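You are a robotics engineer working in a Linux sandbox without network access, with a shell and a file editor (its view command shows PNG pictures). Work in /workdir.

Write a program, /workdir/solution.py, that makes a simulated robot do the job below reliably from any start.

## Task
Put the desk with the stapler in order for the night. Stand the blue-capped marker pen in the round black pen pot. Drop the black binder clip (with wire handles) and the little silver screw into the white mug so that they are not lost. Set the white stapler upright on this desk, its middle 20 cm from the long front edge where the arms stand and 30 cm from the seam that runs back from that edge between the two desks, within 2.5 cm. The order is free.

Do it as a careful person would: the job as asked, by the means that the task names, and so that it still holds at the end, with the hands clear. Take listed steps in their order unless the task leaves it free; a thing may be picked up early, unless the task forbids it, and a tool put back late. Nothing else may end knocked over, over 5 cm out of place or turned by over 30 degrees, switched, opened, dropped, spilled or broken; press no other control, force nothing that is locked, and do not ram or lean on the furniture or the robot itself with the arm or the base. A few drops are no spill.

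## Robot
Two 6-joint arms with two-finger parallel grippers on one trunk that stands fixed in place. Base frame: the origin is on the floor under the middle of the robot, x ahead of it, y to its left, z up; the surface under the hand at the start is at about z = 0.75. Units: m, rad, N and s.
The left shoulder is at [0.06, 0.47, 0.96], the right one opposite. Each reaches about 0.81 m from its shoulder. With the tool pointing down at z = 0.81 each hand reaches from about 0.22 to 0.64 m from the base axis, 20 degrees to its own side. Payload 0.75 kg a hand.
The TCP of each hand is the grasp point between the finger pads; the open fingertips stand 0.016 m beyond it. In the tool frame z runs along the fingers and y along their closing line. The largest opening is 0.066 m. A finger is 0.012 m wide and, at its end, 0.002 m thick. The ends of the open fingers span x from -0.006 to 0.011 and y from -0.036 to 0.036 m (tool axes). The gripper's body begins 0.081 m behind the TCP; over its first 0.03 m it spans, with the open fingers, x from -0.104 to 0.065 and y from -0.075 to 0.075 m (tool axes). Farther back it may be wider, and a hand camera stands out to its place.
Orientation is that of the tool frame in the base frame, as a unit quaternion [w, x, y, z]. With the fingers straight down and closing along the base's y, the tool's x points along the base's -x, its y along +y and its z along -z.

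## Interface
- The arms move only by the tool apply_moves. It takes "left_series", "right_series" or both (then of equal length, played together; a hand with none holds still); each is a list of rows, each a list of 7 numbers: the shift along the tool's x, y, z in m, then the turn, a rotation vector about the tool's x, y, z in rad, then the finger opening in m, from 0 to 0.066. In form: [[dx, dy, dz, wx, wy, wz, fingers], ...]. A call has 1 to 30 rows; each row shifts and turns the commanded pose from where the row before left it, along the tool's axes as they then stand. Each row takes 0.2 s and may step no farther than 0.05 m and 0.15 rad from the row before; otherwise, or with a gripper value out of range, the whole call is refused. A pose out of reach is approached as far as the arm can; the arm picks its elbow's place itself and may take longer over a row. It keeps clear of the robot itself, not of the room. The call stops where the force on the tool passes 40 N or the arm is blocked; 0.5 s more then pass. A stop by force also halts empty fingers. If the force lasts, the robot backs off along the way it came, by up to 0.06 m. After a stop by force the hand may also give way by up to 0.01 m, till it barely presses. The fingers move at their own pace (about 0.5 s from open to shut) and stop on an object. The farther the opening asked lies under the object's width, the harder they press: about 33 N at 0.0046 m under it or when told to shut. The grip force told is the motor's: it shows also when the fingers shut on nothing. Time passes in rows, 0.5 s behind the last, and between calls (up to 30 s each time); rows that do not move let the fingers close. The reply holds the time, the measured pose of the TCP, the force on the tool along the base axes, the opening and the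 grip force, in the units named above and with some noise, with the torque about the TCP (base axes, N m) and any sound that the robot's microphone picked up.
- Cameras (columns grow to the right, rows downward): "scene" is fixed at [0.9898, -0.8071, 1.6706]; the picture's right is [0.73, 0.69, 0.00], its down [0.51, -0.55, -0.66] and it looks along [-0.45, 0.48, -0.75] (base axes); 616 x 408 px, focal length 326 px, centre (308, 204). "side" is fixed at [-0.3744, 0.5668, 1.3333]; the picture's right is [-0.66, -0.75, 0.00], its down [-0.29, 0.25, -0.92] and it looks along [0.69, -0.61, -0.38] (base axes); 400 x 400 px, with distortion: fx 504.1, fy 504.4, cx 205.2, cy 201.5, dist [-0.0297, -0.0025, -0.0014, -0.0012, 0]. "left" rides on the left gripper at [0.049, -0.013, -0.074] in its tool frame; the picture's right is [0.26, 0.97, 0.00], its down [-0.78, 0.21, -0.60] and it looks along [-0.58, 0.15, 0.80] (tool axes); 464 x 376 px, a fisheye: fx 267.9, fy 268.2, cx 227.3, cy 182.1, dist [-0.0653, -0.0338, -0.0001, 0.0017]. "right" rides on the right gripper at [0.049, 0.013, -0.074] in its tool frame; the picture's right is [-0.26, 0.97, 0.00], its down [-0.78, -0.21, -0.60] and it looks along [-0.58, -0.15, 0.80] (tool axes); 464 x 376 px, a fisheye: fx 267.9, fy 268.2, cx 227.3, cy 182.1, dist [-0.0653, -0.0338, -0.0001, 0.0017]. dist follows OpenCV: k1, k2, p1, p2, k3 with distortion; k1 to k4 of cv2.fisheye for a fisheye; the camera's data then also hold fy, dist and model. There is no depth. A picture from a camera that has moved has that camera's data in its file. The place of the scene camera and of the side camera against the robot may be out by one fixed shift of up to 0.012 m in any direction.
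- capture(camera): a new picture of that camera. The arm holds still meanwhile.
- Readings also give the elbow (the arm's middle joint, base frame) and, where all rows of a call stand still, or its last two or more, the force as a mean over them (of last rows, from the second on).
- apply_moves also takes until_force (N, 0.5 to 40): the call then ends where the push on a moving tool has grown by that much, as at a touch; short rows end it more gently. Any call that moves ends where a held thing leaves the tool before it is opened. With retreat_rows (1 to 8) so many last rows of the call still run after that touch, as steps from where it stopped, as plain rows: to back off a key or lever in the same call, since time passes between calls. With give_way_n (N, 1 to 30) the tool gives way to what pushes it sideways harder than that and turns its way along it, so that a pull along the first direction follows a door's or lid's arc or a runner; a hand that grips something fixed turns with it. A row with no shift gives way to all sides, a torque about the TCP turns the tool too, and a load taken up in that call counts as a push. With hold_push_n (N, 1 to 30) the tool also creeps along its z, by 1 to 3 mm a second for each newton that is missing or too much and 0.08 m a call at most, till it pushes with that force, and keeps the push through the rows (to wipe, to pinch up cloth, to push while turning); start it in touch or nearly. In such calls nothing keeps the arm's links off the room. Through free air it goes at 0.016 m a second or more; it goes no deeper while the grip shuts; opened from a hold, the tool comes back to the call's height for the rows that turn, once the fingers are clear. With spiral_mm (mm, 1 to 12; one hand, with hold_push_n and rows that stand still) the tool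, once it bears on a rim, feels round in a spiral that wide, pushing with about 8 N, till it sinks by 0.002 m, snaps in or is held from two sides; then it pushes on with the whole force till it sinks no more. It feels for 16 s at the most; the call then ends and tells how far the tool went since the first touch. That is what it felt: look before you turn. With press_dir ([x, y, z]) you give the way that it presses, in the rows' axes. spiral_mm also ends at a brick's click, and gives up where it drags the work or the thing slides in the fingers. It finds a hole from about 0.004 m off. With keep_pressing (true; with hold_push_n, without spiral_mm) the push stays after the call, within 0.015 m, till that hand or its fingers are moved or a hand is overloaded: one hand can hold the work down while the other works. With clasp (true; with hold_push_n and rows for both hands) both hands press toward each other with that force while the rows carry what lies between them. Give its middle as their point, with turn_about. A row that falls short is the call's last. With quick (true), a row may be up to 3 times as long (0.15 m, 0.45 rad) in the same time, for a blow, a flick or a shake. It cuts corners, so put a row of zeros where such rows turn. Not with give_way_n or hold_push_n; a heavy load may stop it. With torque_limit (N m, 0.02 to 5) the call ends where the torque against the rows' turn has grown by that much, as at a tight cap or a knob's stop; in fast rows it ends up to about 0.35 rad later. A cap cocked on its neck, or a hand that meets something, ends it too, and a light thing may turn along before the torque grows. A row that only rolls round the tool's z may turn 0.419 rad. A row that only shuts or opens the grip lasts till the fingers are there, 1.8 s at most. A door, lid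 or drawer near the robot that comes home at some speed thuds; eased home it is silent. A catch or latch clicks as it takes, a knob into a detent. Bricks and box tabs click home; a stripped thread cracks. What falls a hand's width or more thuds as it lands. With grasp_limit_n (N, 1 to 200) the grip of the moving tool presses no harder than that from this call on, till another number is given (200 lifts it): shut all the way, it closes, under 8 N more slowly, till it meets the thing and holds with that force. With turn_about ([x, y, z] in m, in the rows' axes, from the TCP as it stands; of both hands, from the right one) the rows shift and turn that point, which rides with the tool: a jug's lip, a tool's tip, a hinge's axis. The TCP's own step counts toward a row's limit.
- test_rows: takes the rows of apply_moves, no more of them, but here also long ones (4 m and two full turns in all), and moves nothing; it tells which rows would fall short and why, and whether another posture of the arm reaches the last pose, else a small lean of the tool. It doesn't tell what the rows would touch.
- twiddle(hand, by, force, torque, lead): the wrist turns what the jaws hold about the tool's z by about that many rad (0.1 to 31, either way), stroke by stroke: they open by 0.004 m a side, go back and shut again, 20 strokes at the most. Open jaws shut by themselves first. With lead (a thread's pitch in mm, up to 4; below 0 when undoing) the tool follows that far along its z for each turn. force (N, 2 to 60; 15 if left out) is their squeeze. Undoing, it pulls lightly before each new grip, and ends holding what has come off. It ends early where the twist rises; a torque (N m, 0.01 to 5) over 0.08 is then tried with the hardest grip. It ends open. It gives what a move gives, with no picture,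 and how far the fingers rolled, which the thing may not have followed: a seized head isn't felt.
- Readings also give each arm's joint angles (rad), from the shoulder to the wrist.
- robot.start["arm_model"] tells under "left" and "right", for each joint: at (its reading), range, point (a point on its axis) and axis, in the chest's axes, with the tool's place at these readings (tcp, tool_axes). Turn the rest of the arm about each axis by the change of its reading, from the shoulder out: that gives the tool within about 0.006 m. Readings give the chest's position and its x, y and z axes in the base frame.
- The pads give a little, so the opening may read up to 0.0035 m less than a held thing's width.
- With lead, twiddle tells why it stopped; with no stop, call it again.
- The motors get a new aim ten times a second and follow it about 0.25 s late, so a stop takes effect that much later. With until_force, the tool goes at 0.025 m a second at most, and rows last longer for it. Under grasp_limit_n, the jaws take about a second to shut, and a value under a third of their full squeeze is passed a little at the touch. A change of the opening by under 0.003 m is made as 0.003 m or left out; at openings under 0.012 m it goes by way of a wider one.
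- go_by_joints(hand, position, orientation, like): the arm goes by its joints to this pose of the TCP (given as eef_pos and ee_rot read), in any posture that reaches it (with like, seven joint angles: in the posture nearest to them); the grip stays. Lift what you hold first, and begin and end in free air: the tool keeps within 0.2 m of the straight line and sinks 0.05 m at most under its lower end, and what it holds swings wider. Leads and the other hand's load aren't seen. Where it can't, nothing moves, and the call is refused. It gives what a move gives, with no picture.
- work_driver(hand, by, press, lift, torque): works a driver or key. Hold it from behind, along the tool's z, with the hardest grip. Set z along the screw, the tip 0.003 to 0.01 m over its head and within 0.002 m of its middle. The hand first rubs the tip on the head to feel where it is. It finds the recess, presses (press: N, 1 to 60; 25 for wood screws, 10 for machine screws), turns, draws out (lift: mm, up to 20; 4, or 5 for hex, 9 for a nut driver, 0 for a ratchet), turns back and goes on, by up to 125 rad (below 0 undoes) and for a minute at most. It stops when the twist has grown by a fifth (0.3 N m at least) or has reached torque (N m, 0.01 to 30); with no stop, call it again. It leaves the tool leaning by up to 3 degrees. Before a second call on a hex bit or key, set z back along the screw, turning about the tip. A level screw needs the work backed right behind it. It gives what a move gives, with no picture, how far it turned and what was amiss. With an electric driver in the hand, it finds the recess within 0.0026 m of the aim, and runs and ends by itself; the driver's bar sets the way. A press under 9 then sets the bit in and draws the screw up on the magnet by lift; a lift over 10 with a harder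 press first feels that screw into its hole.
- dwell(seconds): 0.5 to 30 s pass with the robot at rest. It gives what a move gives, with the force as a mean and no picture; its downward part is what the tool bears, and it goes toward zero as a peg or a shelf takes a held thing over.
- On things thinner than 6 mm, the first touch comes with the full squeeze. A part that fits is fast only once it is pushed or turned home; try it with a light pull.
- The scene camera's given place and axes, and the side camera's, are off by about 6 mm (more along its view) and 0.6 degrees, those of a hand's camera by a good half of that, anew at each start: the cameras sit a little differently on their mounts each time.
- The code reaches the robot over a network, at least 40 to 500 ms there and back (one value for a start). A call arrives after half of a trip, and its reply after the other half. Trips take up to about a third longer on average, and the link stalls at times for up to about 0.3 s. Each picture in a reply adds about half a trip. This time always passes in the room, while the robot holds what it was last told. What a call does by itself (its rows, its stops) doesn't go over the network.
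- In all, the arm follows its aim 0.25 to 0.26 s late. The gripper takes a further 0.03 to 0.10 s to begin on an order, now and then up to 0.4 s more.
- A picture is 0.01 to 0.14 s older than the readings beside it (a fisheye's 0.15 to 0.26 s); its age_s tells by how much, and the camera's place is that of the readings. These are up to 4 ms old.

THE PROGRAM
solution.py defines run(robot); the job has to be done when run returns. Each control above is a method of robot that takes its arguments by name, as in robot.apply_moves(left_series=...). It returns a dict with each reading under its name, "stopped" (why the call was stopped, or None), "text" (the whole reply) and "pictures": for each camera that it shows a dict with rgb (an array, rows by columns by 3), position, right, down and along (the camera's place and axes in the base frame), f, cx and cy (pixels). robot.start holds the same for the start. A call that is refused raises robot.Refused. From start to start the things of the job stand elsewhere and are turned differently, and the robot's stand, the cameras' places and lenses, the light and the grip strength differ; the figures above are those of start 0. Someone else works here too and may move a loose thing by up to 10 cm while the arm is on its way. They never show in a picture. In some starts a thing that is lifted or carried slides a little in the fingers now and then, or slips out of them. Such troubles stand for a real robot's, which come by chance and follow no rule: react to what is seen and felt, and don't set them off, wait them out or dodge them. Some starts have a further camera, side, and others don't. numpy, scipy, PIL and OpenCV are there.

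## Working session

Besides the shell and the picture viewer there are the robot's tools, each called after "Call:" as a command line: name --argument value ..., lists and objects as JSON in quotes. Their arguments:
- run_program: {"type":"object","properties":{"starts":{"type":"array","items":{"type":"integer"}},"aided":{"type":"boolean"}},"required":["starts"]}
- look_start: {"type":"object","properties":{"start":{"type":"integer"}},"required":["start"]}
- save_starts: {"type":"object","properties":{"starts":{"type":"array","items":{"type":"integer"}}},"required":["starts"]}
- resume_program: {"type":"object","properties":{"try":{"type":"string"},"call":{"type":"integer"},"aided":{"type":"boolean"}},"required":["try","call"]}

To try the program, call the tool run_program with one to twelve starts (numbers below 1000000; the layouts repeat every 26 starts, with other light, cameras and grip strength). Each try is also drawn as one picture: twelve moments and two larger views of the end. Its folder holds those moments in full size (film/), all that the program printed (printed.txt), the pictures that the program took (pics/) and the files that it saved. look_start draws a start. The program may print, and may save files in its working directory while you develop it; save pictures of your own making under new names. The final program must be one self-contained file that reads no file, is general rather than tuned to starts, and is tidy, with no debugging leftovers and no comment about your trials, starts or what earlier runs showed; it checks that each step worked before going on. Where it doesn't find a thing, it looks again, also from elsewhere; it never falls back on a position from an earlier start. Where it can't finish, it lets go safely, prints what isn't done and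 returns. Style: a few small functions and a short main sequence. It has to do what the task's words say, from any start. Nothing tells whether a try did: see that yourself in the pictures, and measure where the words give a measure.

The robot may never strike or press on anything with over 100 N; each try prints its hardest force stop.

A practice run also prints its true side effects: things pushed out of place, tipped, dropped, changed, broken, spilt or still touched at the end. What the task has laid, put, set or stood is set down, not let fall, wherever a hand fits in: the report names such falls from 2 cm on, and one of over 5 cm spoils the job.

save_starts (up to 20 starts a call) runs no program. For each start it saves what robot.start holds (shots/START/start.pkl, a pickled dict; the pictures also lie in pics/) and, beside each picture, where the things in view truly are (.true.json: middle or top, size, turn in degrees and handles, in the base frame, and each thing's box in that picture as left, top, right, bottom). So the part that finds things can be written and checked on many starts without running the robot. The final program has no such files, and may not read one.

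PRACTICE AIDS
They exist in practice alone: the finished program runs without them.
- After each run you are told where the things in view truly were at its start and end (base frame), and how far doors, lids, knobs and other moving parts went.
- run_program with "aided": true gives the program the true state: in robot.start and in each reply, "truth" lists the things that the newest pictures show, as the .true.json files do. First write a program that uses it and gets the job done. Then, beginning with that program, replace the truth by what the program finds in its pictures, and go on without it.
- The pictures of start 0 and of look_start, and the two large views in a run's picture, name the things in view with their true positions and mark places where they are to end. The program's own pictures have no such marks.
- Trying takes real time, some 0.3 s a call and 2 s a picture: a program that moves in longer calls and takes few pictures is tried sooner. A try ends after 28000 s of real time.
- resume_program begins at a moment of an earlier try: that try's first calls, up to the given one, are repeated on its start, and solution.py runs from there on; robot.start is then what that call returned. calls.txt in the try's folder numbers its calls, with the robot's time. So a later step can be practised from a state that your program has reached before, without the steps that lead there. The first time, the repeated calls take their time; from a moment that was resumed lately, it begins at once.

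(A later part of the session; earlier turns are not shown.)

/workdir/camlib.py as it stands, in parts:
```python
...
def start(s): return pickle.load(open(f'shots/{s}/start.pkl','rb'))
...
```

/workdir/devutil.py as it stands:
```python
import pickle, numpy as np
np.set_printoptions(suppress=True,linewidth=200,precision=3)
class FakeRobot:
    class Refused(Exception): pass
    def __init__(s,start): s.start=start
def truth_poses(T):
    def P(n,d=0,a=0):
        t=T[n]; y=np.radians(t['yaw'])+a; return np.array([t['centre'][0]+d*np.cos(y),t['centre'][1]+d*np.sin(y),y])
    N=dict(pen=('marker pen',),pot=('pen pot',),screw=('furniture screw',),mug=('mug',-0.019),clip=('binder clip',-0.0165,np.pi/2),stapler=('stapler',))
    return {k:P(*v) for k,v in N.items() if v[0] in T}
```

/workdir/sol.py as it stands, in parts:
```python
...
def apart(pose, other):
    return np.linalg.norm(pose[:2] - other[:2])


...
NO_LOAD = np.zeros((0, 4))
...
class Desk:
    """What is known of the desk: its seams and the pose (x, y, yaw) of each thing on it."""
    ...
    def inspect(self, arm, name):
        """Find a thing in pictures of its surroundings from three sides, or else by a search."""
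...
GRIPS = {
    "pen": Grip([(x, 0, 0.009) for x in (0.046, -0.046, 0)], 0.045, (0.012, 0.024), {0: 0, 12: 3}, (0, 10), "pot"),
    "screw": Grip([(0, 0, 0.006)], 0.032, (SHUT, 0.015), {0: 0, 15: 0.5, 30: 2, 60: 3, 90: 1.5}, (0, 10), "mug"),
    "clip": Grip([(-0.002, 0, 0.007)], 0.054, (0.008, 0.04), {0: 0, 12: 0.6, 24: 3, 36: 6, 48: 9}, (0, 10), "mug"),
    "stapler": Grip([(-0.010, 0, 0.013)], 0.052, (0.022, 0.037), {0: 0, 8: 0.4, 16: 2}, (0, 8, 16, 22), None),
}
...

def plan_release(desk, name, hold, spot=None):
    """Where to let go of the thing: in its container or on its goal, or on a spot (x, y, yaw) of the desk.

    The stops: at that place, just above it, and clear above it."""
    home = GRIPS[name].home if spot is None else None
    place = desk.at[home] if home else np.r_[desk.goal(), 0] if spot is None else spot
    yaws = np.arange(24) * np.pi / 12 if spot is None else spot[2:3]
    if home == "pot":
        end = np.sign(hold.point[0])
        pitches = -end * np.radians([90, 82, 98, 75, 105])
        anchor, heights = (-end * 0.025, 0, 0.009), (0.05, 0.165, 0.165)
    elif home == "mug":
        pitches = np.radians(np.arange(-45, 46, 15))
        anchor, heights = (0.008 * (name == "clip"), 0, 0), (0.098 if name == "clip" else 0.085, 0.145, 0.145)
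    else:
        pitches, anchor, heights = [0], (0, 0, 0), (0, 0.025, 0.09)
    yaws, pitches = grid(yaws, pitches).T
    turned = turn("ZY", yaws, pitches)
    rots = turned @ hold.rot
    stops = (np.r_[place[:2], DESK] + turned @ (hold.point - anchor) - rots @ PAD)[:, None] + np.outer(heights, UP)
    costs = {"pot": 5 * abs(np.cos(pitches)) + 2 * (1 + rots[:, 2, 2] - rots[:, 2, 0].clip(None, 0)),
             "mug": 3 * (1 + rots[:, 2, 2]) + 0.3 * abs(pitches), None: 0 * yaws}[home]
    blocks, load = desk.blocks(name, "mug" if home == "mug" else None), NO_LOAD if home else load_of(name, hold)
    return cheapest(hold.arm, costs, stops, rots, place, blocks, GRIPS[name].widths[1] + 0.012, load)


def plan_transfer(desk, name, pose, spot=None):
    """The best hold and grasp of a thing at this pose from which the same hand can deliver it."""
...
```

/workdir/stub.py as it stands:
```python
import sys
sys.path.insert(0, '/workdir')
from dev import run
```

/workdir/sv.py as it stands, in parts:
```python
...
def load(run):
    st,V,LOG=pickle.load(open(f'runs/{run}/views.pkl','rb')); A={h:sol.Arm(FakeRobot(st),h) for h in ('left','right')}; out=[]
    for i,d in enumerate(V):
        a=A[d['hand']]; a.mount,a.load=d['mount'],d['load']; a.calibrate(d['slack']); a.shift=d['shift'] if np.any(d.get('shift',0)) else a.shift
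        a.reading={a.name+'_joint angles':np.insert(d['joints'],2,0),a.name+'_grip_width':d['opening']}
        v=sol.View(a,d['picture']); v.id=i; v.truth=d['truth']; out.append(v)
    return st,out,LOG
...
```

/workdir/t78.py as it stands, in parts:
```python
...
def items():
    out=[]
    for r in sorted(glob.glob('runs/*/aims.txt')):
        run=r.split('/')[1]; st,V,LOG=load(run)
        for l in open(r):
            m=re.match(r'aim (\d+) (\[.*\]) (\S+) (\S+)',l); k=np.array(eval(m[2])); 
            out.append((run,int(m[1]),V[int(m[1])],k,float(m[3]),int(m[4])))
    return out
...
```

```bash
cd /workdir && cat > t89.py <<'E'
import json,glob,sol
from sol import *
from devutil import *
orig=sol.cheapest
K=[0]
import inspect
def patched(arm,costs,stops,rots,planned,blocks,opening,load=NO_LOAD):
    if inspect.stack()[1].function=='plan_release' and not len(load): costs=costs+K[0]*max(apart(planned,arm.shoulder)-0.68,0)
    return orig(arm,costs,stops,rots,planned,blocks,opening,load)
sol.cheapest=patched
for n in range(26):
    st=pickle.load(open(f'shots/{n}/start.pkl','rb')); T={}
    for f in glob.glob(f'shots/{n}/pics/*.true.json'):
        j=json.load(open(f)); j=j if isinstance(j,list) else j.get('things',j.get('truth'))
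        T.update({t['name']:t for t in j})
    d=Desk(FakeRobot(st)); d.at=truth_poses(T)
    top=[t for k,t in T.items() if 'desk' in k][0]; c=top.get('centre',top.get('top'))
    d.back,d.seam=c[0]-0.09+0.414,c[1]+0.6
    row=f'{n:2d}'
    for name in('pen','screw','clip'):
        if name not in d.at or GRIPS[name].home not in d.at: row+=' | --'; continue
        r=[]
        for K[0] in (0,10):
            p=plan_transfer(d,name,d.at[name]); r.append((p.hold.arm.name[0],round(apart(d.at[GRIPS[name].home],p.hold.arm.shoulder),2).item(),round(apart(d.at[name],p.hold.arm.shoulder),2).item(),round(float(p.cost),1)) if p.hold else None)
        row+=f' | {name} {r[0]}'+(f' -> {r[1]}' if r[0] and r[0][0]!=r[1][0] else '')
    print(row,flush=True)
E
timeout 550 python t89.py
```

```text
 0 | pen ('r', 0.38, 0.51, 2.1) | screw ('l', 0.38, 0.44, 0.1) | clip ('l', 0.38, 0.67, 2.9)
 1 | pen ('r', 0.53, 0.37, 4.5) | screw ('l', 0.53, 0.44, 0.2) | clip ('l', 0.53, 0.51, 0.1)
 2 | pen ('r', 0.59, 0.52, 3.4) | screw ('l', 0.42, 0.38, 0.2) | clip ('l', 0.42, 0.66, 1.3)
 3 | pen ('l', 0.69, 0.51, 2.3) | screw ('l', 0.34, 0.33, 0.1) | clip ('l', 0.34, 0.59, 1.1)
 4 | pen ('l', 0.73, 0.43, 2.6) | screw ('l', 0.42, 0.2, 0.4) | clip ('l', 0.42, 0.6, 1.0)
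 5 | pen ('r', 0.58, 0.41, 2.3) | screw ('l', 0.51, 0.44, 0.2) | clip ('l', 0.51, 0.55, 0.2)
 6 | pen ('r', 0.45, 0.43, 2.2) | screw ('l', 0.42, 0.16, 7.4) | clip ('l', 0.42, 0.5, 0.2)
 7 | pen ('l', 0.74, 0.58, 2.5) -> ('r', 0.71, 0.51, 2.8) | screw ('l', 0.31, 0.19, 1.4) | clip ('l', 0.31, 0.48, 0.1)
 8 | pen ('r', 0.53, 0.55, 2.4) | screw ('l', 0.37, 0.37, 0.2) | clip ('l', 0.37, 0.62, 0.6)
 9 | pen ('r', 0.67, 0.45, 2.3) | screw ('l', 0.51, 0.38, 0.2) | clip ('l', 0.51, 0.64, 1.8)
10 | pen ('r', 0.48, 0.58, 3.2) | screw ('l', 0.47, 0.32, 0.3) | clip ('l', 0.47, 0.64, 1.3)
11 | pen ('r', 0.71, 0.39, 2.4) | screw ('l', 0.49, 0.2, 1.8) | clip ('l', 0.49, 0.56, 0.4)
12 | pen ('l', 0.75, 0.44, 5.1) | screw ('l', 0.48, 0.46, 0.1) | clip ('l', 0.48, 0.53, 0.1)
13 | pen ('r', 0.5, 0.41, 3.0) | screw ('l', 0.59, 0.39, 0.5) | clip ('l', 0.59, 0.69, 5.1)
14 | pen ('r', 0.72, 0.49, 2.4) | screw ('l', 0.51, 0.47, 0.1) | clip ('l', 0.51, 0.6, 2.7)
15 | pen ('r', 0.58, 0.64, 2.4) | screw ('l', 0.32, 0.39, 0.2) | clip ('l', 0.32, 0.52, 0.1)
16 | pen ('r', 0.47, 0.47, 3.4) | screw ('l', 0.39, 0.31, 3.1) | clip ('l', 0.39, 0.54, 0.2)
17 | pen ('r', 0.63, 0.37, 2.3) | screw ('l', 0.44, 0.29, 0.1) | clip ('l', 0.44, 0.53, 0.1)
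18 | pen ('r', 0.48, 0.46, 3.5) | screw ('l', 0.42, 0.31, 0.7) | clip ('l', 0.42, 0.48, 0.1)
19 | pen ('l', 0.72, 0.56, 2.6) | screw ('l', 0.34, 0.19, 1.3) | clip ('l', 0.34, 0.48, 0.1)
20 | pen ('r', 0.42, 0.41, 3.7) | screw ('l', 0.39, 0.24, 0.2) | clip ('l', 0.39, 0.58, 0.5)
21 | pen ('r', 0.67, 0.44, 2.3) | screw ('l', 0.49, 0.29, 0.2) | clip ('l', 0.49, 0.42, 0.2)
22 | pen ('r', 0.64, 0.37, 2.3) | screw ('l', 0.53, 0.34, 0.2) | clip ('l', 0.53, 0.53, 0.1)
23 | pen ('r', 0.68, 0.47, 3.6) | screw ('l', 0.5, 0.22, 0.7) | clip ('l', 0.5, 0.54, 0.2)
24 | pen ('r', 0.5, 0.47, 2.6) | screw ('l', 0.52, 0.32, 0.2) | clip ('l', 0.52, 0.5, 0.2)
25 | pen ('l', 0.67, 0.51, 2.3) | screw ('l', 0.54, 0.41, 0.3) | clip ('l', 0.54, 0.61, 1.1)
```

```bash
cd /workdir && cp sol.py sol_v19.py && cp stub.py solution.py
```

```text
(no output)
```

Call:
run_program --starts '[361,362]' --aided true

```text
start 361: the program ran to its end; ended at 613 s after 490 calls; force stops 0; side effects: none; picture: runs/062_start361/film.png
truly, at the start (base frame, m): marker pen middle [0.295, -0.064, 0.759], turned -112.0 degrees; pen pot middle [0.612, -0.08, 0.799], turned -126.0 degrees; furniture screw middle [0.246, 0.349, 0.756], turned 174.0 degrees; mug middle [0.496, 0.189, 0.797], turned -62.0 degrees; binder clip middle [0.373, 0.036, 0.758], turned 104.0 degrees; stapler middle [0.625, 0.281, 0.763], turned -81.0 degrees; front right desk top [0.44, -0.1, 0.75], turned -90.0 degrees; stapler arm middle [0.625, 0.28, 0.792], turned to 0.0 degrees (shut 0.0, open 7.0); ball head thumb screw middle [0.696, 0.24, 0.768], turned to 0.0 degrees (shut 0.0, open 180.0); camera ball head middle [0.693, 0.211, 0.767], turned -90.0 degrees; ball head camera plate middle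 [0.717, 0.192, 0.767], turned to -0.0 degrees (shut 0.0, open 120.0)
truly, at the end (base frame, m): marker pen middle [0.597, -0.067, 0.821], turned -28.0 degrees; pen pot middle [0.613, -0.081, 0.799], turned -126.0 degrees; furniture screw middle [0.466, 0.192, 0.761], turned 37.0 degrees; mug middle [0.496, 0.189, 0.797], turned -62.0 degrees; binder clip middle [0.484, 0.209, 0.759], turned -145.0 degrees; stapler middle [0.345, 0.201, 0.763], turned 89.0 degrees; front right desk top [0.44, -0.1, 0.75], turned -90.0 degrees; stapler arm middle [0.345, 0.202, 0.792], turned to 0.0 degrees (shut 0.0, open 7.0)
truly, parts that move: stapler arm turns from 0 (shut) to 7 (open) degrees: 0 at the start, 0 to 0 on the way, 0 at the end; ball head thumb screw turns from 0 (shut) to 180 (open) degrees: 0 at the start, 0 to 0 on the way, 0 at the end; ball head camera plate turns from 0 (shut) to 120 (open) degrees: -0 at the start, -0 to -0 on the way, -0 at the end; staple magazine turns from 0 (shut) to 6 (open) degrees: -0 at the start, -0 to -0 on the way, -0 at the end; phone stand cradle turns from 0 (shut) to 50 (open) degrees: 0 at the start, 0 to 0 on the way, 0 at the end; clamp jaw slides from 0 (shut) to 32 (open) mm: -0 at the start, -0 to -0 on the way, -0 at the end
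the stapler is not where it was
the stapler is not where it was

start 362: the program ran to its end; ended at 524 s after 327 calls; force stops 0; side effects: none; picture: runs/062_start362/film.png
truly, at the start (base frame, m): marker pen middle [0.325, -0.079, 0.759], turned -125.0 degrees; pen pot middle [0.448, -0.148, 0.799], turned -59.0 degrees; furniture screw middle [0.369, 0.374, 0.756], turned 87.0 degrees; mug middle [0.491, 0.208, 0.797], turned -169.0 degrees; binder clip middle [0.365, 0.093, 0.758], turned 15.0 degrees; stapler middle [0.619, 0.13, 0.763], turned -81.0 degrees; front right desk top [0.44, -0.15, 0.75], turned -90.0 degrees; stapler arm middle [0.619, 0.129, 0.792], turned to 0.0 degrees (shut 0.0, open 7.0); staple magazine middle [0.618, 0.132, 0.771], turned to -0.0 degrees (shut 0.0, open 6.0); ball head thumb screw middle [0.696, 0.189, 0.768], turned to 0.0 degrees (shut 0.0, open 180.0); camera ball head middle [0.694, 0.161, 0.767], turned -90.0 degrees; ball head camera plate middle [0.717, 0.142, 0.767], turned to -0.0 degrees (shut 0.0, open 120.0); phone stand cradle middle [0.708, 0.062, 0.787], turned to 0.0 degrees (shut 0.0, open 50.0)
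truly, at the end (base frame, m): marker pen middle [0.454, -0.146, 0.821], turned -10.0 degrees; pen pot middle [0.448, -0.148, 0.799], turned -59.0 degrees; mug middle [0.491, 0.208, 0.797], turned -169.0 degrees; binder clip middle [0.511, 0.204, 0.782], turned -73.0 degrees; stapler middle [0.349, 0.155, 0.763], turned 121.0 degrees; front right desk top [0.44, -0.15, 0.75], turned -90.0 degrees
truly, parts that move: stapler arm turns from 0 (shut) to 7 (open) degrees: 0 at the start, 0 to 0 on the way, 0 at the end; staple magazine turns from 0 (shut) to 6 (open) degrees: -0 at the start, -0 to -0 on the way, -0 at the end; ball head thumb screw turns from 0 (shut) to 180 (open) degrees: 0 at the start, 0 to 0 on the way, 0 at the end; ball head camera plate turns from 0 (shut) to 120 (open) degrees: -0 at the start, -0 to -0 on the way, -0 at the end; phone stand cradle turns from 0 (shut) to 50 (open) degrees: 0 at the start, 0 to 0 on the way, 0 at the end; clamp jaw slides from 0 (shut) to 32 (open) mm: -0 at the start, -0 to -0 on the way, -0 at the end
```

```bash
cd /workdir && cp sol_v19.py solution.py && grep -v "^    \|swung\|glide\|look" runs/062_start361/trace.txt | cut -c1-140 | tail -n +14; echo; grep -v "^    \|swung\|glide\|look" runs/062_start362/trace.txt | cut -c1-140 | tail -n 32
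```

```text
  find pot 14 1 -> (613,-67) (0) score 0.74  err (1,13) 0
PLAN pen left cost 0.39 point (-46,0,9) tilt -24 roll 0 (312,-12,770) None
  find pen 15 1 -> (292,-60) (248) score 0.72  err (-3,4) 0
  feel False off (-1,-1,-1) herr (-0)
  find pen 16 1 -> (296,-62) (247) score 0.60  err (1,2) -1
  feel True off (2,-1,17) herr (-0)
PICKED pen w 15.6
  find pot 17 1 -> (617,-71) (0) score 0.32  err (5,9) 0
  gauge (-1,0,5) tip 7
  feel True off (0,-1,19) herr (-1)
  floor True
PUT_IN pen None
  find pot 19 1 -> (615,-67) (0) score 0.67  err (2,14) 0
  new 497
PUT_AWAY pen True
  find mug 20 1 -> (483,202) (0) score 0.88  err (-4,-4) 0
PLAN screw left cost 0.85 point (0,0,6) tilt 32 roll 0 (242,352,765) None
  find screw 21 1 -> (243,346) (0) score 0.59  err (-3,-3) 0
PLAN screw left cost 2.14 point (0,0,6) tilt 24 roll 0 (249,347,766) None
  find screw 22 1 -> (244,347) (0) score 0.59  err (-2,-2) 0
  feel False off (1,-0,0) herr (-1)
  find screw 23 1 -> (243,346) (0) score 0.53  err (-3,-3) 0
  feel True off (1,-0,20) herr (-1)
PICKED screw w 4.9
  find mug 24 1 -> (487,206) (0) score 0.83  err (-0,0) 0
  feel False off (-0,-1,-1) herr (-5)
  floor True
PUT_IN screw None
  find mug 26 1 -> (484,205) (0) score 0.89  err (-3,-1) 0
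  new 158
PUT_AWAY screw True
  find mug 27 1 -> (481,204) (0) score 0.89  err (-6,-2) 0
PLAN clip left cost 0.05 point (-2,0,7) tilt 0 roll 0 (393,50,767) None
  find clip 28 1 -> (384,42) (196) score 0.89  err (-5,2) 2
  feel False off (-0,-0,-2) herr (-5)
  find clip 29 1 -> (383,40) (196) score 0.89  err (-6,-0) 2
  feel True off (-1,-0,13) herr (-5)
PICKED clip w 31.0
  find mug 30 1 -> (486,213) (0) score 0.70  err (-1,8) 0
  feel False off (0,1,-1) herr (-2)
  floor True
PUT_IN clip None
  find mug 32 1 -> (482,205) (0) score 0.89  err (-5,-1) 0
  new 1323
PUT_AWAY clip True
  find stapler 33 3 -> (623,281) (282) score 0.73 next 0.29 err (-2,0) 3
PLAN stapler left cost 0.29 point (-10,0,13) tilt 16 roll 0 (619,298,769) None
  stapler close 36 0.78 (0,0,0)
  feel False off (-0,-1,-1) herr (-2)
  stapler close 37 0.62 (1,0,0)
  feel True off (2,0,15) herr (-2)
PICKED stapler w 31.2
  feel True off (1,-1,26) herr (-0)
SET_DOWN stapler None
  find stapler 38 3 -> (344,219) (85) score 0.39 next 0.23 err (-2,11) -2
PLAN stapler left cost 0.10 point (-10,0,13) tilt 0 roll 0 (343,204,771) None
  stapler close 41 0.78 (3,-0,0)
  feel False off (-0,0,-0) herr (-0)
  stapler close 42 0.45 (40,-3,0)
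RETRY in pick the stapler is not where it was
BACKED OFF
  find pot 43 12 -> (607,-68) (0) score 0.40 next 0.12 err (-6,13) 0
  find mug 43 12 -> (481,208) (0) score 0.69 next 0.46 err (-6,3) 0
handle -60 -62.0
  find stapler 43 12 -> (339,216) (87) score 0.35 next 0.21 err (-7,8) -0
  find stapler 55 3 -> (338,212) (86) score 0.37 next 0.30 err (-8,4) -1
PLAN stapler left cost 0.07 point (-10,0,13) tilt 0 roll 0 (338,207,771) None
  stapler close 58 0.63 (8,-0,0)
  feel False off (-1,-0,-1) herr (-0)
  stapler close 59 0.24 (40,-2,0)
RETRY in pick the stapler is not where it was
BACKED OFF
  find pot 60 12 -> (604,-71) (0) score 0.45 next 0.11 err (-9,10) 0
  find mug 60 12 -> (479,210) (0) score 0.86 next 0.38 err (-8,4) 0
handle -60 -62.0
  find stapler 60 12 -> (336,218) (86) score 0.42 next 0.20 err (-10,10) -1
  find stapler 72 3 -> (337,213) (87) score 0.38 next 0.27 err (-9,5) 0
PLAN stapler left cost 0.21 point (-10,0,13) tilt 16 roll 0 (336,196,769) None
  stapler close 75 0.74 (10,-0,0)
  feel False off (-1,-1,-1) herr (-0)
  stapler close 76 0.38 (3,-0,0)
  feel True off (-0,1,19) herr (-0)
PICKED stapler w 30.8
  feel True off (1,-1,20) herr (-3)
SET_DOWN stapler None
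  find stapler 77 3 -> (469,244) (175) score 0.44 next 0.37 err (124,43) 86
PUT_AWAY stapler True
end calls 489 clock 612.8 real 774

  feel False off (1,0,-0) herr (1)
  floor True
PUT_IN screw None
  find mug 25 1 -> (512,209) (0) score 0.89  err (3,-2) 0
  new 102
PUT_AWAY screw True
  find mug 26 1 -> (510,211) (0) score 0.89  err (1,-1) 0
PLAN clip left cost 0.11 point (-2,0,7) tilt 0 roll 0 (371,74,767) None
  find clip 27 1 -> (368,78) (104) score 0.87  err (-1,1) -1
  feel False off (-1,1,-2) herr (1)
  find clip 28 1 -> (367,79) (103) score 0.87  err (-2,2) -2
  feel True off (3,-2,17) herr (1)
PICKED clip w 30.9
  find mug 29 1 -> (510,212) (0) score 0.85  err (1,-0) 0
  feel False off (0,-0,-2) herr (0)
  floor True
PUT_IN clip None
  find mug 31 1 -> (510,211) (0) score 0.89  err (1,-1) 0
  new 954
PUT_AWAY clip True
  find stapler 32 3 -> (620,127) (279) score 0.73 next 0.27 err (1,-3) 0
PLAN stapler left cost 3.74 point (-10,0,13) tilt 16 roll -8 (615,144,770) None
  stapler close 35 0.86 (0,0,0)
  feel False off (0,-0,-1) herr (0)
  stapler close 36 0.70 (-1,-0,0)
  feel True off (2,1,16) herr (0)
PICKED stapler w 31.2
  feel True off (1,1,20) herr (1)
SET_DOWN stapler None
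  find stapler 37 3 -> (346,157) (121) score 0.35 next 0.18 err (-3,2) 0
PUT_AWAY stapler True
end calls 327 clock 523.7 real 574
```

```bash
cd /workdir && cmp sol.py solution.py && awk 'length>120' solution.py | wc -l && python -m pyflakes solution.py 2>&1 | head
```

```text
0
python3.13: No module named pyflakes
```

Call:
run_program --starts '[368,369,372,373,374,375,376,377,378,379,387,388]'

```text
start 368: the program ran to its end; ended at 447 s after 344 calls; force stops 0; side effects: none; picture: runs/063_start368/film.png
truly, at the start (base frame, m): marker pen middle [0.271, 0.101, 0.759], turned -8.0 degrees; pen pot middle [0.595, -0.024, 0.799], turned -159.0 degrees; furniture screw middle [0.251, 0.397, 0.756], turned -142.0 degrees; mug middle [0.498, 0.441, 0.797], turned -31.0 degrees; binder clip middle [0.458, 0.016, 0.758], turned 149.0 degrees; stapler middle [0.623, 0.17, 0.763], turned -81.0 degrees; front right desk top [0.44, -0.1, 0.75], turned -90.0 degrees; stapler arm middle [0.623, 0.169, 0.792], turned to 0.0 degrees (shut 0.0, open 7.0); staple magazine middle [0.622, 0.172, 0.771], turned to -0.0 degrees (shut 0.0, open 6.0)
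truly, at the end (base frame, m): marker pen middle [0.598, -0.03, 0.822], turned 20.0 degrees; pen pot middle [0.595, -0.024, 0.799], turned -159.0 degrees; furniture screw middle [0.479, 0.473, 0.761], turned -91.0 degrees; mug middle [0.498, 0.441, 0.797], turned -31.0 degrees; binder clip middle [0.483, 0.437, 0.782], turned 177.0 degrees; stapler middle [0.345, 0.201, 0.763], turned -164.0 degrees; front right desk top [0.44, -0.1, 0.75], turned -90.0 degrees; stapler arm middle [0.343, 0.2, 0.792], turned to 0.0 degrees (shut 0.0, open 7.0)
truly, parts that move: stapler arm turns from 0 (shut) to 7 (open) degrees: 0 at the start, 0 to 0 on the way, 0 at the end; staple magazine turns from 0 (shut) to 6 (open) degrees: -0 at the start, -0 to -0 on the way, -0 at the end; ball head thumb screw turns from 0 (shut) to 180 (open) degrees: 0 at the start, 0 to 0 on the way, 0 at the end; phone stand cradle turns from 0 (shut) to 50 (open) degrees: 0 at the start, 0 to 0 on the way, 0 at the end; ball head camera plate turns from 0 (shut) to 120 (open) degrees: -0 at the start, -0 to -0 on the way, -0 at the end; clamp jaw slides from 0 (shut) to 32 (open) mm: -0 at the start, -0 to -0 on the way, -0 at the end

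start 369: the program ran to its end; ended at 471 s after 386 calls; force stops 0; side effects: none; picture: runs/063_start369/film.png
truly, at the start (base frame, m): marker pen middle [0.243, -0.104, 0.759], turned -43.0 degrees; pen pot middle [0.563, -0.176, 0.799], turned 20.0 degrees; furniture screw middle [0.377, 0.168, 0.756], turned -53.0 degrees; mug middle [0.567, 0.41, 0.797], turned 80.0 degrees; binder clip middle [0.405, 0.043, 0.758], turned -36.0 degrees; stapler middle [0.62, 0.098, 0.763], turned -81.0 degrees; front right desk top [0.44, -0.15, 0.75], turned -90.0 degrees; stapler arm middle [0.62, 0.097, 0.792], turned to 0.0 degrees (shut 0.0, open 7.0)
truly, at the end (base frame, m): marker pen middle [0.561, -0.178, 0.822], turned 60.0 degrees; pen pot middle [0.563, -0.176, 0.799], turned 20.0 degrees; furniture screw middle [0.553, 0.417, 0.762], turned -119.0 degrees; mug middle [0.567, 0.41, 0.797], turned 80.0 degrees; binder clip middle [0.553, 0.39, 0.782], turned 44.0 degrees; stapler middle [0.354, 0.15, 0.763], turned -151.0 degrees; front right desk top [0.44, -0.15, 0.75], turned -90.0 degrees
truly, parts that move: stapler arm turns from 0 (shut) to 7 (open) degrees: 0 at the start, 0 to 0 on the way, 0 at the end; staple magazine turns from 0 (shut) to 6 (open) degrees: -0 at the start, -0 to -0 on the way, -0 at the end; ball head thumb screw turns from 0 (shut) to 180 (open) degrees: 0 at the start, 0 to 0 on the way, 0 at the end; ball head camera plate turns from 0 (shut) to 120 (open) degrees: -0 at the start, -0 to -0 on the way, -0 at the end; phone stand cradle turns from 0 (shut) to 50 (open) degrees: 0 at the start, 0 to 0 on the way, 0 at the end; clamp jaw slides from 0 (shut) to 32 (open) mm: -0 at the start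, -0 to -0 on the way, -0 at the end
the stapler is not where it was

start 372: the program ran to its end; ended at 654 s after 467 calls; force stops 0; side effects: none; picture: runs/063_start372/film.png
truly, at the start (base frame, m): marker pen middle [0.354, -0.006, 0.759], turned -15.0 degrees; pen pot middle [0.48, -0.154, 0.799], turned 59.0 degrees; furniture screw middle [0.279, 0.17, 0.756], turned -12.0 degrees; mug middle [0.395, 0.284, 0.797], turned -84.0 degrees; binder clip middle [0.557, 0.075, 0.758], turned -161.0 degrees; stapler middle [0.636, 0.126, 0.763], turned -80.0 degrees; front right desk top [0.44, -0.15, 0.75], turned -90.0 degrees; stapler arm middle [0.636, 0.124, 0.792], turned to 0.0 degrees (shut 0.0, open 7.0); staple magazine middle [0.636, 0.127, 0.771], turned to -0.0 degrees (shut 0.0, open 6.0); ball head thumb screw middle [0.696, 0.19, 0.768], turned to 0.0 degrees (shut 0.0, open 180.0); camera ball head middle [0.693, 0.161, 0.767], turned -90.0 degrees
truly, at the end (base frame, m): marker pen middle [0.485, -0.155, 0.822], turned -28.0 degrees; pen pot middle [0.48, -0.154, 0.799], turned 59.0 degrees; furniture screw middle [0.403, 0.314, 0.761], turned -56.0 degrees; mug middle [0.395, 0.284, 0.797], turned -84.0 degrees; binder clip middle [0.399, 0.299, 0.769], turned -145.0 degrees; stapler middle [0.354, 0.15, 0.763], turned 150.0 degrees; front right desk top [0.44, -0.15, 0.75], turned -90.0 degrees
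truly, parts that move: stapler arm turns from 0 (shut) to 7 (open) degrees: 0 at the start, 0 to 0 on the way, 0 at the end; staple magazine turns from 0 (shut) to 6 (open) degrees: -0 at the start, -0 to -0 on the way, -0 at the end; ball head thumb screw turns from 0 (shut) to 180 (open) degrees: 0 at the start, 0 to 0 on the way, 0 at the end; phone stand cradle turns from 0 (shut) to 50 (open) degrees: 0 at the start, 0 to 0 on the way, 0 at the end; ball head camera plate turns from 0 (shut) to 120 (open) degrees: -0 at the start, -0 to 1.2 on the way, 1.2 at the end; clamp jaw slides from 0 (shut) to 32 (open) mm: -0 at the start, -0 to -0 on the way, -0 at the end
the pen is not where it was
the fingers came down on something

start 373: the program ran to its end; ended at 419 s after 337 calls; force stops 0; side effects: none; picture: runs/063_start373/film.png
truly, at the start (base frame, m): marker pen middle [0.36, -0.138, 0.759], turned -86.0 degrees; pen pot middle [0.557, -0.024, 0.799], turned -68.0 degrees; furniture screw middle [0.404, 0.309, 0.756], turned 61.0 degrees; mug middle [0.543, 0.41, 0.797], turned 163.0 degrees; binder clip middle [0.46, -0.02, 0.758], turned 95.0 degrees; stapler middle [0.672, 0.11, 0.763], turned -81.0 degrees; front right desk top [0.49, -0.15, 0.75], turned -90.0 degrees; stapler arm middle [0.672, 0.109, 0.792], turned to 0.0 degrees (shut 0.0, open 7.0); staple magazine middle [0.671, 0.112, 0.771], turned to -0.0 degrees (shut 0.0, open 6.0)
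truly, at the end (base frame, m): marker pen middle [0.561, -0.024, 0.821], turned 0.0 degrees; pen pot middle [0.557, -0.024, 0.799], turned -68.0 degrees; mug middle [0.543, 0.41, 0.797], turned 163.0 degrees; binder clip middle [0.561, 0.404, 0.77], turned 176.0 degrees; stapler middle [0.407, 0.155, 0.763], turned -137.0 degrees; front right desk top [0.49, -0.15, 0.75], turned -90.0 degrees
truly, parts that move: stapler arm turns from 0 (shut) to 7 (open) degrees: 0 at the start, 0 to 0 on the way, 0 at the end; staple magazine turns from 0 (shut) to 6 (open) degrees: -0 at the start, -0 to -0 on the way, -0 at the end; ball head thumb screw turns from 0 (shut) to 180 (open) degrees: 0 at the start, 0 to 0 on the way, 0 at the end; ball head camera plate turns from 0 (shut) to 120 (open) degrees: -0 at the start, -0 to -0 on the way, -0 at the end; phone stand cradle turns from 0 (shut) to 50 (open) degrees: 0 at the start, 0 to 0 on the way, 0 at the end; clamp jaw slides from 0 (shut) to 32 (open) mm: -0 at the start, -0 to -0 on the way, -0 at the end

start 374: the program ran to its end; ended at 395 s after 324 calls; force stops 0; side effects: none; picture: runs/063_start374/film.png
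truly, at the start (base frame, m): marker pen middle [0.244, 0.085, 0.759], turned 109.0 degrees; pen pot middle [0.355, -0.097, 0.799], turned -71.0 degrees; furniture screw middle [0.355, 0.335, 0.756], turned -66.0 degrees; mug middle [0.451, 0.238, 0.797], turned 171.0 degrees; binder clip middle [0.554, 0.082, 0.758], turned 103.0 degrees; stapler middle [0.57, 0.238, 0.763], turned -81.0 degrees; front right desk top [0.39, -0.15, 0.75], turned -90.0 degrees
truly, at the end (base frame, m): marker pen middle [0.356, -0.095, 0.822], turned -36.0 degrees; pen pot middle [0.355, -0.097, 0.799], turned -71.0 degrees; furniture screw middle [0.479, 0.218, 0.761], turned 115.0 degrees; mug middle [0.451, 0.238, 0.797], turned 171.0 degrees; binder clip middle [0.465, 0.232, 0.765], turned 156.0 degrees; stapler middle [0.294, 0.152, 0.763], turned 165.0 degrees; front right desk top [0.39, -0.15, 0.75], turned -90.0 degrees
truly, parts that move: stapler arm turns from 0 (shut) to 7 (open) degrees: 0 at the start, 0 to 0 on the way, 0 at the end; ball head thumb screw turns from 0 (shut) to 180 (open) degrees: 0 at the start, 0 to 0 on the way, 0 at the end; ball head camera plate turns from 0 (shut) to 120 (open) degrees: -0 at the start, -0 to -0 on the way, -0 at the end; phone stand cradle turns from 0 (shut) to 50 (open) degrees: 0 at the start, 0 to 0 on the way, 0 at the end; clamp jaw slides from 0 (shut) to 32 (open) mm: -0 at the start, -0 to -0 on the way, -0 at the end; staple magazine turns from 0 (shut) to 6 (open) degrees: -0 at the start, -0 to -0 on the way, -0 at the end

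start 375: the program ran to its end; ended at 743 s after 487 calls; force stops 1, the hardest at 40 N; side effects: none; picture: runs/063_start375/film.png
truly, at the start (base frame, m): marker pen middle [0.261, -0.133, 0.759], turned -44.0 degrees; pen pot middle [0.644, -0.059, 0.799], turned 114.0 degrees; furniture screw middle [0.241, 0.392, 0.756], turned -69.0 degrees; mug middle [0.509, 0.261, 0.797], turned 63.0 degrees; binder clip middle [0.462, 0.062, 0.758], turned -119.0 degrees; stapler middle [0.624, 0.157, 0.763], turned -81.0 degrees; front right desk top [0.44, -0.15, 0.75], turned -90.0 degrees; stapler arm middle [0.624, 0.156, 0.792], turned to 0.0 degrees (shut 0.0, open 7.0)
truly, at the end (base frame, m): marker pen middle [0.65, -0.058, 0.822], turned 22.0 degrees; pen pot middle [0.644, -0.059, 0.799], turned 114.0 degrees; furniture screw middle [0.496, 0.222, 0.761], turned 84.0 degrees; mug middle [0.507, 0.261, 0.797], turned 62.0 degrees; binder clip middle [0.495, 0.247, 0.782], turned -45.0 degrees; stapler middle [0.346, 0.152, 0.763], turned 180.0 degrees; front right desk top [0.44, -0.15, 0.75], turned -90.0 degrees
truly, parts that move: stapler arm turns from 0 (shut) to 7 (open) degrees: 0 at the start, 0 to 0 on the way, 0 at the end; staple magazine turns from 0 (shut) to 6 (open) degrees: -0 at the start, -0 to -0 on the way, -0 at the end; ball head thumb screw turns from 0 (shut) to 180 (open) degrees: 0 at the start, 0 to 0 on the way, 0 at the end; phone stand cradle turns from 0 (shut) to 50 (open) degrees: 0 at the start, 0 to 0 on the way, 0 at the end; ball head camera plate turns from 0 (shut) to 120 (open) degrees: -0 at the start, -0 to -0 on the way, -0 at the end; clamp jaw slides from 0 (shut) to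 32 (open) mm: -0 at the start, -0 to -0 on the way, -0 at the end
the left arm was stopped: stopped in row 1 (left hand): the force on the tool passed its limit at 40 N (the readings are from after the stop); the commanded pose is now the measured one
the fingers came down on something

start 376: the program ran to its end; ended at 521 s after 380 calls; force stops 0; side effects: none; picture: runs/063_start376/film.png
truly, at the start (base frame, m): marker pen middle [0.227, 0.06, 0.759], turned -107.0 degrees; pen pot middle [0.482, -0.15, 0.799], turned -21.0 degrees; furniture screw middle [0.425, 0.183, 0.756], turned -53.0 degrees; mug middle [0.523, 0.402, 0.797], turned 120.0 degrees; binder clip middle [0.453, 0.098, 0.758], turned -71.0 degrees; stapler middle [0.624, 0.073, 0.763], turned -81.0 degrees; front right desk top [0.44, -0.15, 0.75], turned -90.0 degrees; stapler arm middle [0.624, 0.072, 0.792], turned to 0.0 degrees (shut 0.0, open 7.0)
truly, at the end (base frame, m): marker pen middle [0.487, -0.153, 0.822], turned -89.0 degrees; pen pot middle [0.482, -0.15, 0.799], turned -21.0 degrees; furniture screw middle [0.548, 0.373, 0.761], turned 176.0 degrees; mug middle [0.523, 0.402, 0.797], turned 120.0 degrees; binder clip middle [0.538, 0.39, 0.765], turned -61.0 degrees; stapler middle [0.35, 0.147, 0.763], turned -166.0 degrees; front right desk top [0.44, -0.15, 0.75], turned -90.0 degrees
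truly, parts that move: stapler arm turns from 0 (shut) to 7 (open) degrees: 0 at the start, 0 to 0 on the way, 0 at the end; staple magazine turns from 0 (shut) to 6 (open) degrees: -0 at the start, -0 to -0 on the way, -0 at the end; ball head thumb screw turns from 0 (shut) to 180 (open) degrees: 0 at the start, 0 to 0 on the way, 0 at the end; phone stand cradle turns from 0 (shut) to 50 (open) degrees: 0 at the start, 0 to 0 on the way, 0 at the end; ball head camera plate turns from 0 (shut) to 120 (open) degrees: -0 at the start, -0 to -0 on the way, -0 at the end; clamp jaw slides from 0 (shut) to 32 (open) mm: -0 at the start, -0 to -0 on the way, -0 at the end
the clip is not where it was

start 377: the program ran to its end; ended at 504 s after 401 calls; force stops 0; side effects: none; picture: runs/063_start377/film.png
truly, at the start (base frame, m): marker pen middle [0.274, -0.118, 0.759], turned -137.0 degrees; pen pot middle [0.443, -0.15, 0.799], turned 102.0 degrees; furniture screw middle [0.386, 0.254, 0.756], turned 153.0 degrees; mug middle [0.638, 0.274, 0.797], turned -33.0 degrees; binder clip middle [0.487, -0.058, 0.758], turned 92.0 degrees; stapler middle [0.675, 0.124, 0.763], turned -81.0 degrees; front right desk top [0.49, -0.2, 0.75], turned -90.0 degrees; stapler arm middle [0.675, 0.123, 0.792], turned to 0.0 degrees (shut 0.0, open 7.0)
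truly, at the end (base frame, m): marker pen middle [0.443, -0.147, 0.822], turned 146.0 degrees; pen pot middle [0.443, -0.15, 0.799], turned 102.0 degrees; furniture screw middle [0.646, 0.29, 0.763], turned 85.0 degrees; mug middle [0.638, 0.274, 0.797], turned -33.0 degrees; binder clip middle [0.626, 0.285, 0.772], turned -99.0 degrees; stapler middle [0.398, 0.099, 0.763], turned -136.0 degrees; front right desk top [0.49, -0.2, 0.75], turned -90.0 degrees
truly, parts that move: stapler arm turns from 0 (shut) to 7 (open) degrees: 0 at the start, 0 to 0 on the way, 0 at the end; staple magazine turns from 0 (shut) to 6 (open) degrees: -0 at the start, -0 to -0 on the way, -0 at the end; ball head thumb screw turns from 0 (shut) to 180 (open) degrees: 0 at the start, 0 to 0 on the way, 0 at the end; ball head camera plate turns from 0 (shut) to 120 (open) degrees: -0 at the start, -0 to -0 on the way, -0 at the end; clamp jaw slides from 0 (shut) to 32 (open) mm: -0 at the start, -0 to -0 on the way, -0 at the end; phone stand cradle turns from 0 (shut) to 50 (open) degrees: 0 at the start, 0 to 0 on the way, 0 at the end

start 378: the program ran to its end; ended at 517 s after 334 calls; force stops 0; side effects: none; picture: runs/063_start378/film.png
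truly, at the start (base frame, m): marker pen middle [0.288, -0.04, 0.759], turned 149.0 degrees; pen pot middle [0.637, -0.041, 0.799], turned 166.0 degrees; furniture screw middle [0.337, 0.093, 0.756], turned -28.0 degrees; mug middle [0.547, 0.254, 0.797], turned -7.0 degrees; binder clip middle [0.59, 0.154, 0.758], turned -125.0 degrees; stapler middle [0.666, 0.103, 0.763], turned -81.0 degrees; front right desk top [0.49, -0.2, 0.75], turned -90.0 degrees; stapler arm middle [0.666, 0.102, 0.792], turned to 0.0 degrees (shut 0.0, open 7.0)
truly, at the end (base frame, m): marker pen middle [0.643, -0.035, 0.822], turned -110.0 degrees; pen pot middle [0.637, -0.041, 0.799], turned 166.0 degrees; mug middle [0.547, 0.254, 0.797], turned -7.0 degrees; binder clip middle [0.533, 0.262, 0.759], turned 81.0 degrees; stapler middle [0.406, 0.104, 0.763], turned -136.0 degrees; front right desk top [0.49, -0.2, 0.75], turned -90.0 degrees
truly, parts that move: stapler arm turns from 0 (shut) to 7 (open) degrees: 0 at the start, 0 to 0 on the way, 0 at the end; staple magazine turns from 0 (shut) to 6 (open) degrees: -0 at the start, -0 to -0 on the way, -0 at the end; ball head thumb screw turns from 0 (shut) to 180 (open) degrees: 0 at the start, 0 to 0 on the way, 0 at the end; ball head camera plate turns from 0 (shut) to 120 (open) degrees: -0 at the start, -0 to -0 on the way, -0 at the end; clamp jaw slides from 0 (shut) to 32 (open) mm: -0 at the start, -0 to -0 on the way, -0 at the end; phone stand cradle turns from 0 (shut) to 50 (open) degrees: 0 at the start, 0 to 0 on the way, 0 at the end

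start 379: the program ran to its end; ended at 638 s after 531 calls; force stops 0; side effects: mug white was pushed out of place; picture: runs/063_start379/film.png
truly, at the start (base frame, m): marker pen middle [0.397, 0.076, 0.759], turned 100.0 degrees; pen pot middle [0.542, -0.146, 0.799], turned -150.0 degrees; furniture screw middle [0.383, 0.254, 0.756], turned -111.0 degrees; mug middle [0.362, 0.387, 0.797], turned -137.0 degrees; binder clip middle [0.524, 0.201, 0.758], turned -79.0 degrees; stapler middle [0.621, 0.129, 0.763], turned -81.0 degrees; front right desk top [0.44, -0.1, 0.75], turned -90.0 degrees; stapler arm middle [0.621, 0.128, 0.792], turned to 0.0 degrees (shut 0.0, open 7.0); staple magazine middle [0.62, 0.131, 0.771], turned to -0.0 degrees (shut 0.0, open 6.0)
truly, at the end (base frame, m): marker pen middle [0.543, -0.145, 0.822], turned -19.0 degrees; pen pot middle [0.542, -0.146, 0.799], turned -150.0 degrees; furniture screw middle [0.461, 0.353, 0.761], turned 156.0 degrees; mug middle [0.425, 0.335, 0.797], turned -136.0 degrees; binder clip middle [0.444, 0.342, 0.771], turned -65.0 degrees; stapler middle [0.356, 0.202, 0.763], turned -164.0 degrees; front right desk top [0.44, -0.1, 0.75], turned -90.0 degrees; stapler arm middle [0.354, 0.201, 0.792], turned to 0.0 degrees (shut 0.0, open 7.0)
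truly, parts that move: stapler arm turns from 0 (shut) to 7 (open) degrees: 0 at the start, 0 to 0 on the way, 0 at the end; staple magazine turns from 0 (shut) to 6 (open) degrees: -0 at the start, -0 to -0 on the way, -0 at the end; ball head thumb screw turns from 0 (shut) to 180 (open) degrees: 0 at the start, 0 to 0 on the way, 0 at the end; phone stand cradle turns from 0 (shut) to 50 (open) degrees: 0 at the start, 0 to 0 on the way, 0 at the end; ball head camera plate turns from 0 (shut) to 120 (open) degrees: -0 at the start, -0 to -0 on the way, -0 at the end; clamp jaw slides from 0 (shut) to 32 (open) mm: -0 at the start, -0 to -0 on the way, -0 at the end
something is in the way above the screw

start 387: the program ran to its end; ended at 442 s after 323 calls; force stops 0; side effects: none; picture: runs/063_start387/film.png
truly, at the start (base frame, m): marker pen middle [0.295, -0.064, 0.759], turned -112.0 degrees; pen pot middle [0.612, -0.08, 0.799], turned -127.0 degrees; furniture screw middle [0.246, 0.349, 0.756], turned 173.0 degrees; mug middle [0.496, 0.189, 0.797], turned -62.0 degrees; binder clip middle [0.373, 0.036, 0.758], turned 103.0 degrees; stapler middle [0.625, 0.281, 0.763], turned -81.0 degrees; front right desk top [0.44, -0.1, 0.75], turned -90.0 degrees; stapler arm middle [0.625, 0.28, 0.792], turned to 0.0 degrees (shut 0.0, open 7.0)
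truly, at the end (base frame, m): marker pen middle [0.619, -0.078, 0.822], turned 68.0 degrees; pen pot middle [0.612, -0.08, 0.799], turned -127.0 degrees; furniture screw middle [0.462, 0.205, 0.762], turned -25.0 degrees; mug middle [0.496, 0.189, 0.797], turned -63.0 degrees; binder clip middle [0.486, 0.199, 0.765], turned 137.0 degrees; stapler middle [0.352, 0.2, 0.763], turned -90.0 degrees; front right desk top [0.44, -0.1, 0.75], turned -90.0 degrees; stapler arm middle [0.352, 0.199, 0.792], turned to 0.0 degrees (shut 0.0, open 7.0)
truly, parts that move: stapler arm turns from 0 (shut) to 7 (open) degrees: 0 at the start, 0 to 0 on the way, 0 at the end; staple magazine turns from 0 (shut) to 6 (open) degrees: -0 at the start, -0 to -0 on the way, -0 at the end; ball head thumb screw turns from 0 (shut) to 180 (open) degrees: 0 at the start, 0 to 0 on the way, 0 at the end; phone stand cradle turns from 0 (shut) to 50 (open) degrees: 0 at the start, 0 to 0 on the way, 0 at the end; ball head camera plate turns from 0 (shut) to 120 (open) degrees: -0 at the start, -0 to -0 on the way, -0 at the end; clamp jaw slides from 0 (shut) to 32 (open) mm: -0 at the start, -0 to -0 on the way, -0 at the end

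start 388: the program ran to its end; ended at 427 s after 323 calls; force stops 0; side effects: none; picture: runs/063_start388/film.png
truly, at the start (base frame, m): marker pen middle [0.325, -0.079, 0.759], turned -125.0 degrees; pen pot middle [0.448, -0.148, 0.799], turned -59.0 degrees; furniture screw middle [0.369, 0.374, 0.756], turned 87.0 degrees; mug middle [0.491, 0.208, 0.797], turned -169.0 degrees; binder clip middle [0.365, 0.093, 0.758], turned 15.0 degrees; stapler middle [0.619, 0.13, 0.763], turned -81.0 degrees; front right desk top [0.44, -0.15, 0.75], turned -90.0 degrees; stapler arm middle [0.619, 0.129, 0.792], turned to 0.0 degrees (shut 0.0, open 7.0)
truly, at the end (base frame, m): marker pen middle [0.447, -0.146, 0.822], turned -15.0 degrees; pen pot middle [0.448, -0.148, 0.799], turned -59.0 degrees; furniture screw middle [0.52, 0.223, 0.761], turned -75.0 degrees; mug middle [0.491, 0.208, 0.797], turned -169.0 degrees; binder clip middle [0.492, 0.209, 0.782], turned -54.0 degrees; stapler middle [0.354, 0.151, 0.763], turned 119.0 degrees; front right desk top [0.44, -0.15, 0.75], turned -90.0 degrees
truly, parts that move: stapler arm turns from 0 (shut) to 7 (open) degrees: 0 at the start, 0 to 0 on the way, 0 at the end; staple magazine turns from 0 (shut) to 6 (open) degrees: -0 at the start, -0 to -0 on the way, -0 at the end; ball head thumb screw turns from 0 (shut) to 180 (open) degrees: 0 at the start, 0 to 0 on the way, 0 at the end; phone stand cradle turns from 0 (shut) to 50 (open) degrees: 0 at the start, 0 to 0 on the way, 0 at the end; ball head camera plate turns from 0 (shut) to 120 (open) degrees: -0 at the start, -0 to -0 on the way, -0 at the end; clamp jaw slides from 0 (shut) to 32 (open) mm: -0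 at the start, -0 to -0 on the way, -0 at the end
```

```bash
cd /workdir && cp stub.py solution.py
```

```text
(no output)
```

Call:
run_program --starts '[379,372]' --aided true

```text
start 379: the program ran to its end; ended at 527 s after 460 calls; force stops 0; side effects: none; picture: runs/064_start379/film.png
truly, at the start (base frame, m): marker pen middle [0.397, 0.076, 0.759], turned 100.0 degrees; pen pot middle [0.542, -0.146, 0.799], turned -150.0 degrees; furniture screw middle [0.383, 0.254, 0.756], turned -111.0 degrees; mug middle [0.362, 0.387, 0.797], turned -137.0 degrees; binder clip middle [0.524, 0.201, 0.758], turned -79.0 degrees; stapler middle [0.621, 0.129, 0.763], turned -81.0 degrees; front right desk top [0.44, -0.1, 0.75], turned -90.0 degrees; stapler arm middle [0.621, 0.128, 0.792], turned to 0.0 degrees (shut 0.0, open 7.0); staple magazine middle [0.62, 0.131, 0.771], turned to -0.0 degrees (shut 0.0, open 6.0)
truly, at the end (base frame, m): marker pen middle [0.544, -0.143, 0.822], turned 32.0 degrees; pen pot middle [0.542, -0.146, 0.799], turned -150.0 degrees; furniture screw middle [0.36, 0.399, 0.763], turned -59.0 degrees; mug middle [0.362, 0.387, 0.797], turned -137.0 degrees; binder clip middle [0.386, 0.406, 0.782], turned -149.0 degrees; stapler middle [0.364, 0.205, 0.763], turned -150.0 degrees; front right desk top [0.44, -0.1, 0.75], turned -90.0 degrees; stapler arm middle [0.363, 0.204, 0.792], turned to 0.0 degrees (shut 0.0, open 7.0)
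truly, parts that move: stapler arm turns from 0 (shut) to 7 (open) degrees: 0 at the start, 0 to 0 on the way, 0 at the end; staple magazine turns from 0 (shut) to 6 (open) degrees: -0 at the start, -0 to -0 on the way, -0 at the end; ball head thumb screw turns from 0 (shut) to 180 (open) degrees: 0 at the start, 0 to 0 on the way, 0 at the end; phone stand cradle turns from 0 (shut) to 50 (open) degrees: 0 at the start, 0 to 0 on the way, 0 at the end; ball head camera plate turns from 0 (shut) to 120 (open) degrees: -0 at the start, -0 to -0 on the way, -0 at the end; clamp jaw slides from 0 (shut) to 32 (open) mm: -0 at the start, -0 to -0 on the way, -0 at the end

start 372: the program ran to its end; ended at 654 s after 460 calls; force stops 0; side effects: none; picture: runs/064_start372/film.png
truly, at the start (base frame, m): marker pen middle [0.354, -0.006, 0.759], turned -15.0 degrees; pen pot middle [0.48, -0.154, 0.799], turned 59.0 degrees; furniture screw middle [0.279, 0.17, 0.756], turned -12.0 degrees; mug middle [0.395, 0.284, 0.797], turned -84.0 degrees; binder clip middle [0.557, 0.075, 0.758], turned -161.0 degrees; stapler middle [0.636, 0.126, 0.763], turned -80.0 degrees; front right desk top [0.44, -0.15, 0.75], turned -90.0 degrees; stapler arm middle [0.636, 0.124, 0.792], turned to 0.0 degrees (shut 0.0, open 7.0); staple magazine middle [0.636, 0.127, 0.771], turned to -0.0 degrees (shut 0.0, open 6.0); ball head thumb screw middle [0.696, 0.19, 0.768], turned to 0.0 degrees (shut 0.0, open 180.0); camera ball head middle [0.693, 0.161, 0.767], turned -90.0 degrees
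truly, at the end (base frame, m): marker pen middle [0.481, -0.152, 0.822], turned 118.0 degrees; pen pot middle [0.48, -0.154, 0.799], turned 59.0 degrees; furniture screw middle [0.394, 0.288, 0.761], turned -98.0 degrees; mug middle [0.395, 0.284, 0.797], turned -84.0 degrees; binder clip middle [0.392, 0.297, 0.773], turned -107.0 degrees; stapler middle [0.354, 0.15, 0.763], turned 150.0 degrees; front right desk top [0.44, -0.15, 0.75], turned -90.0 degrees
truly, parts that move: stapler arm turns from 0 (shut) to 7 (open) degrees: 0 at the start, 0 to 0 on the way, -0 at the end; staple magazine turns from 0 (shut) to 6 (open) degrees: -0 at the start, -0 to -0 on the way, -0 at the end; ball head thumb screw turns from 0 (shut) to 180 (open) degrees: 0 at the start, 0 to 0 on the way, 0 at the end; phone stand cradle turns from 0 (shut) to 50 (open) degrees: 0 at the start, 0 to 0 on the way, 0 at the end; ball head camera plate turns from 0 (shut) to 120 (open) degrees: -0 at the start, -0 to 1 on the way, -0 at the end; clamp jaw slides from 0 (shut) to 32 (open) mm: -0 at the start, -0 to -0 on the way, -0 at the end
the pen is not where it was
the fingers came down on something
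```

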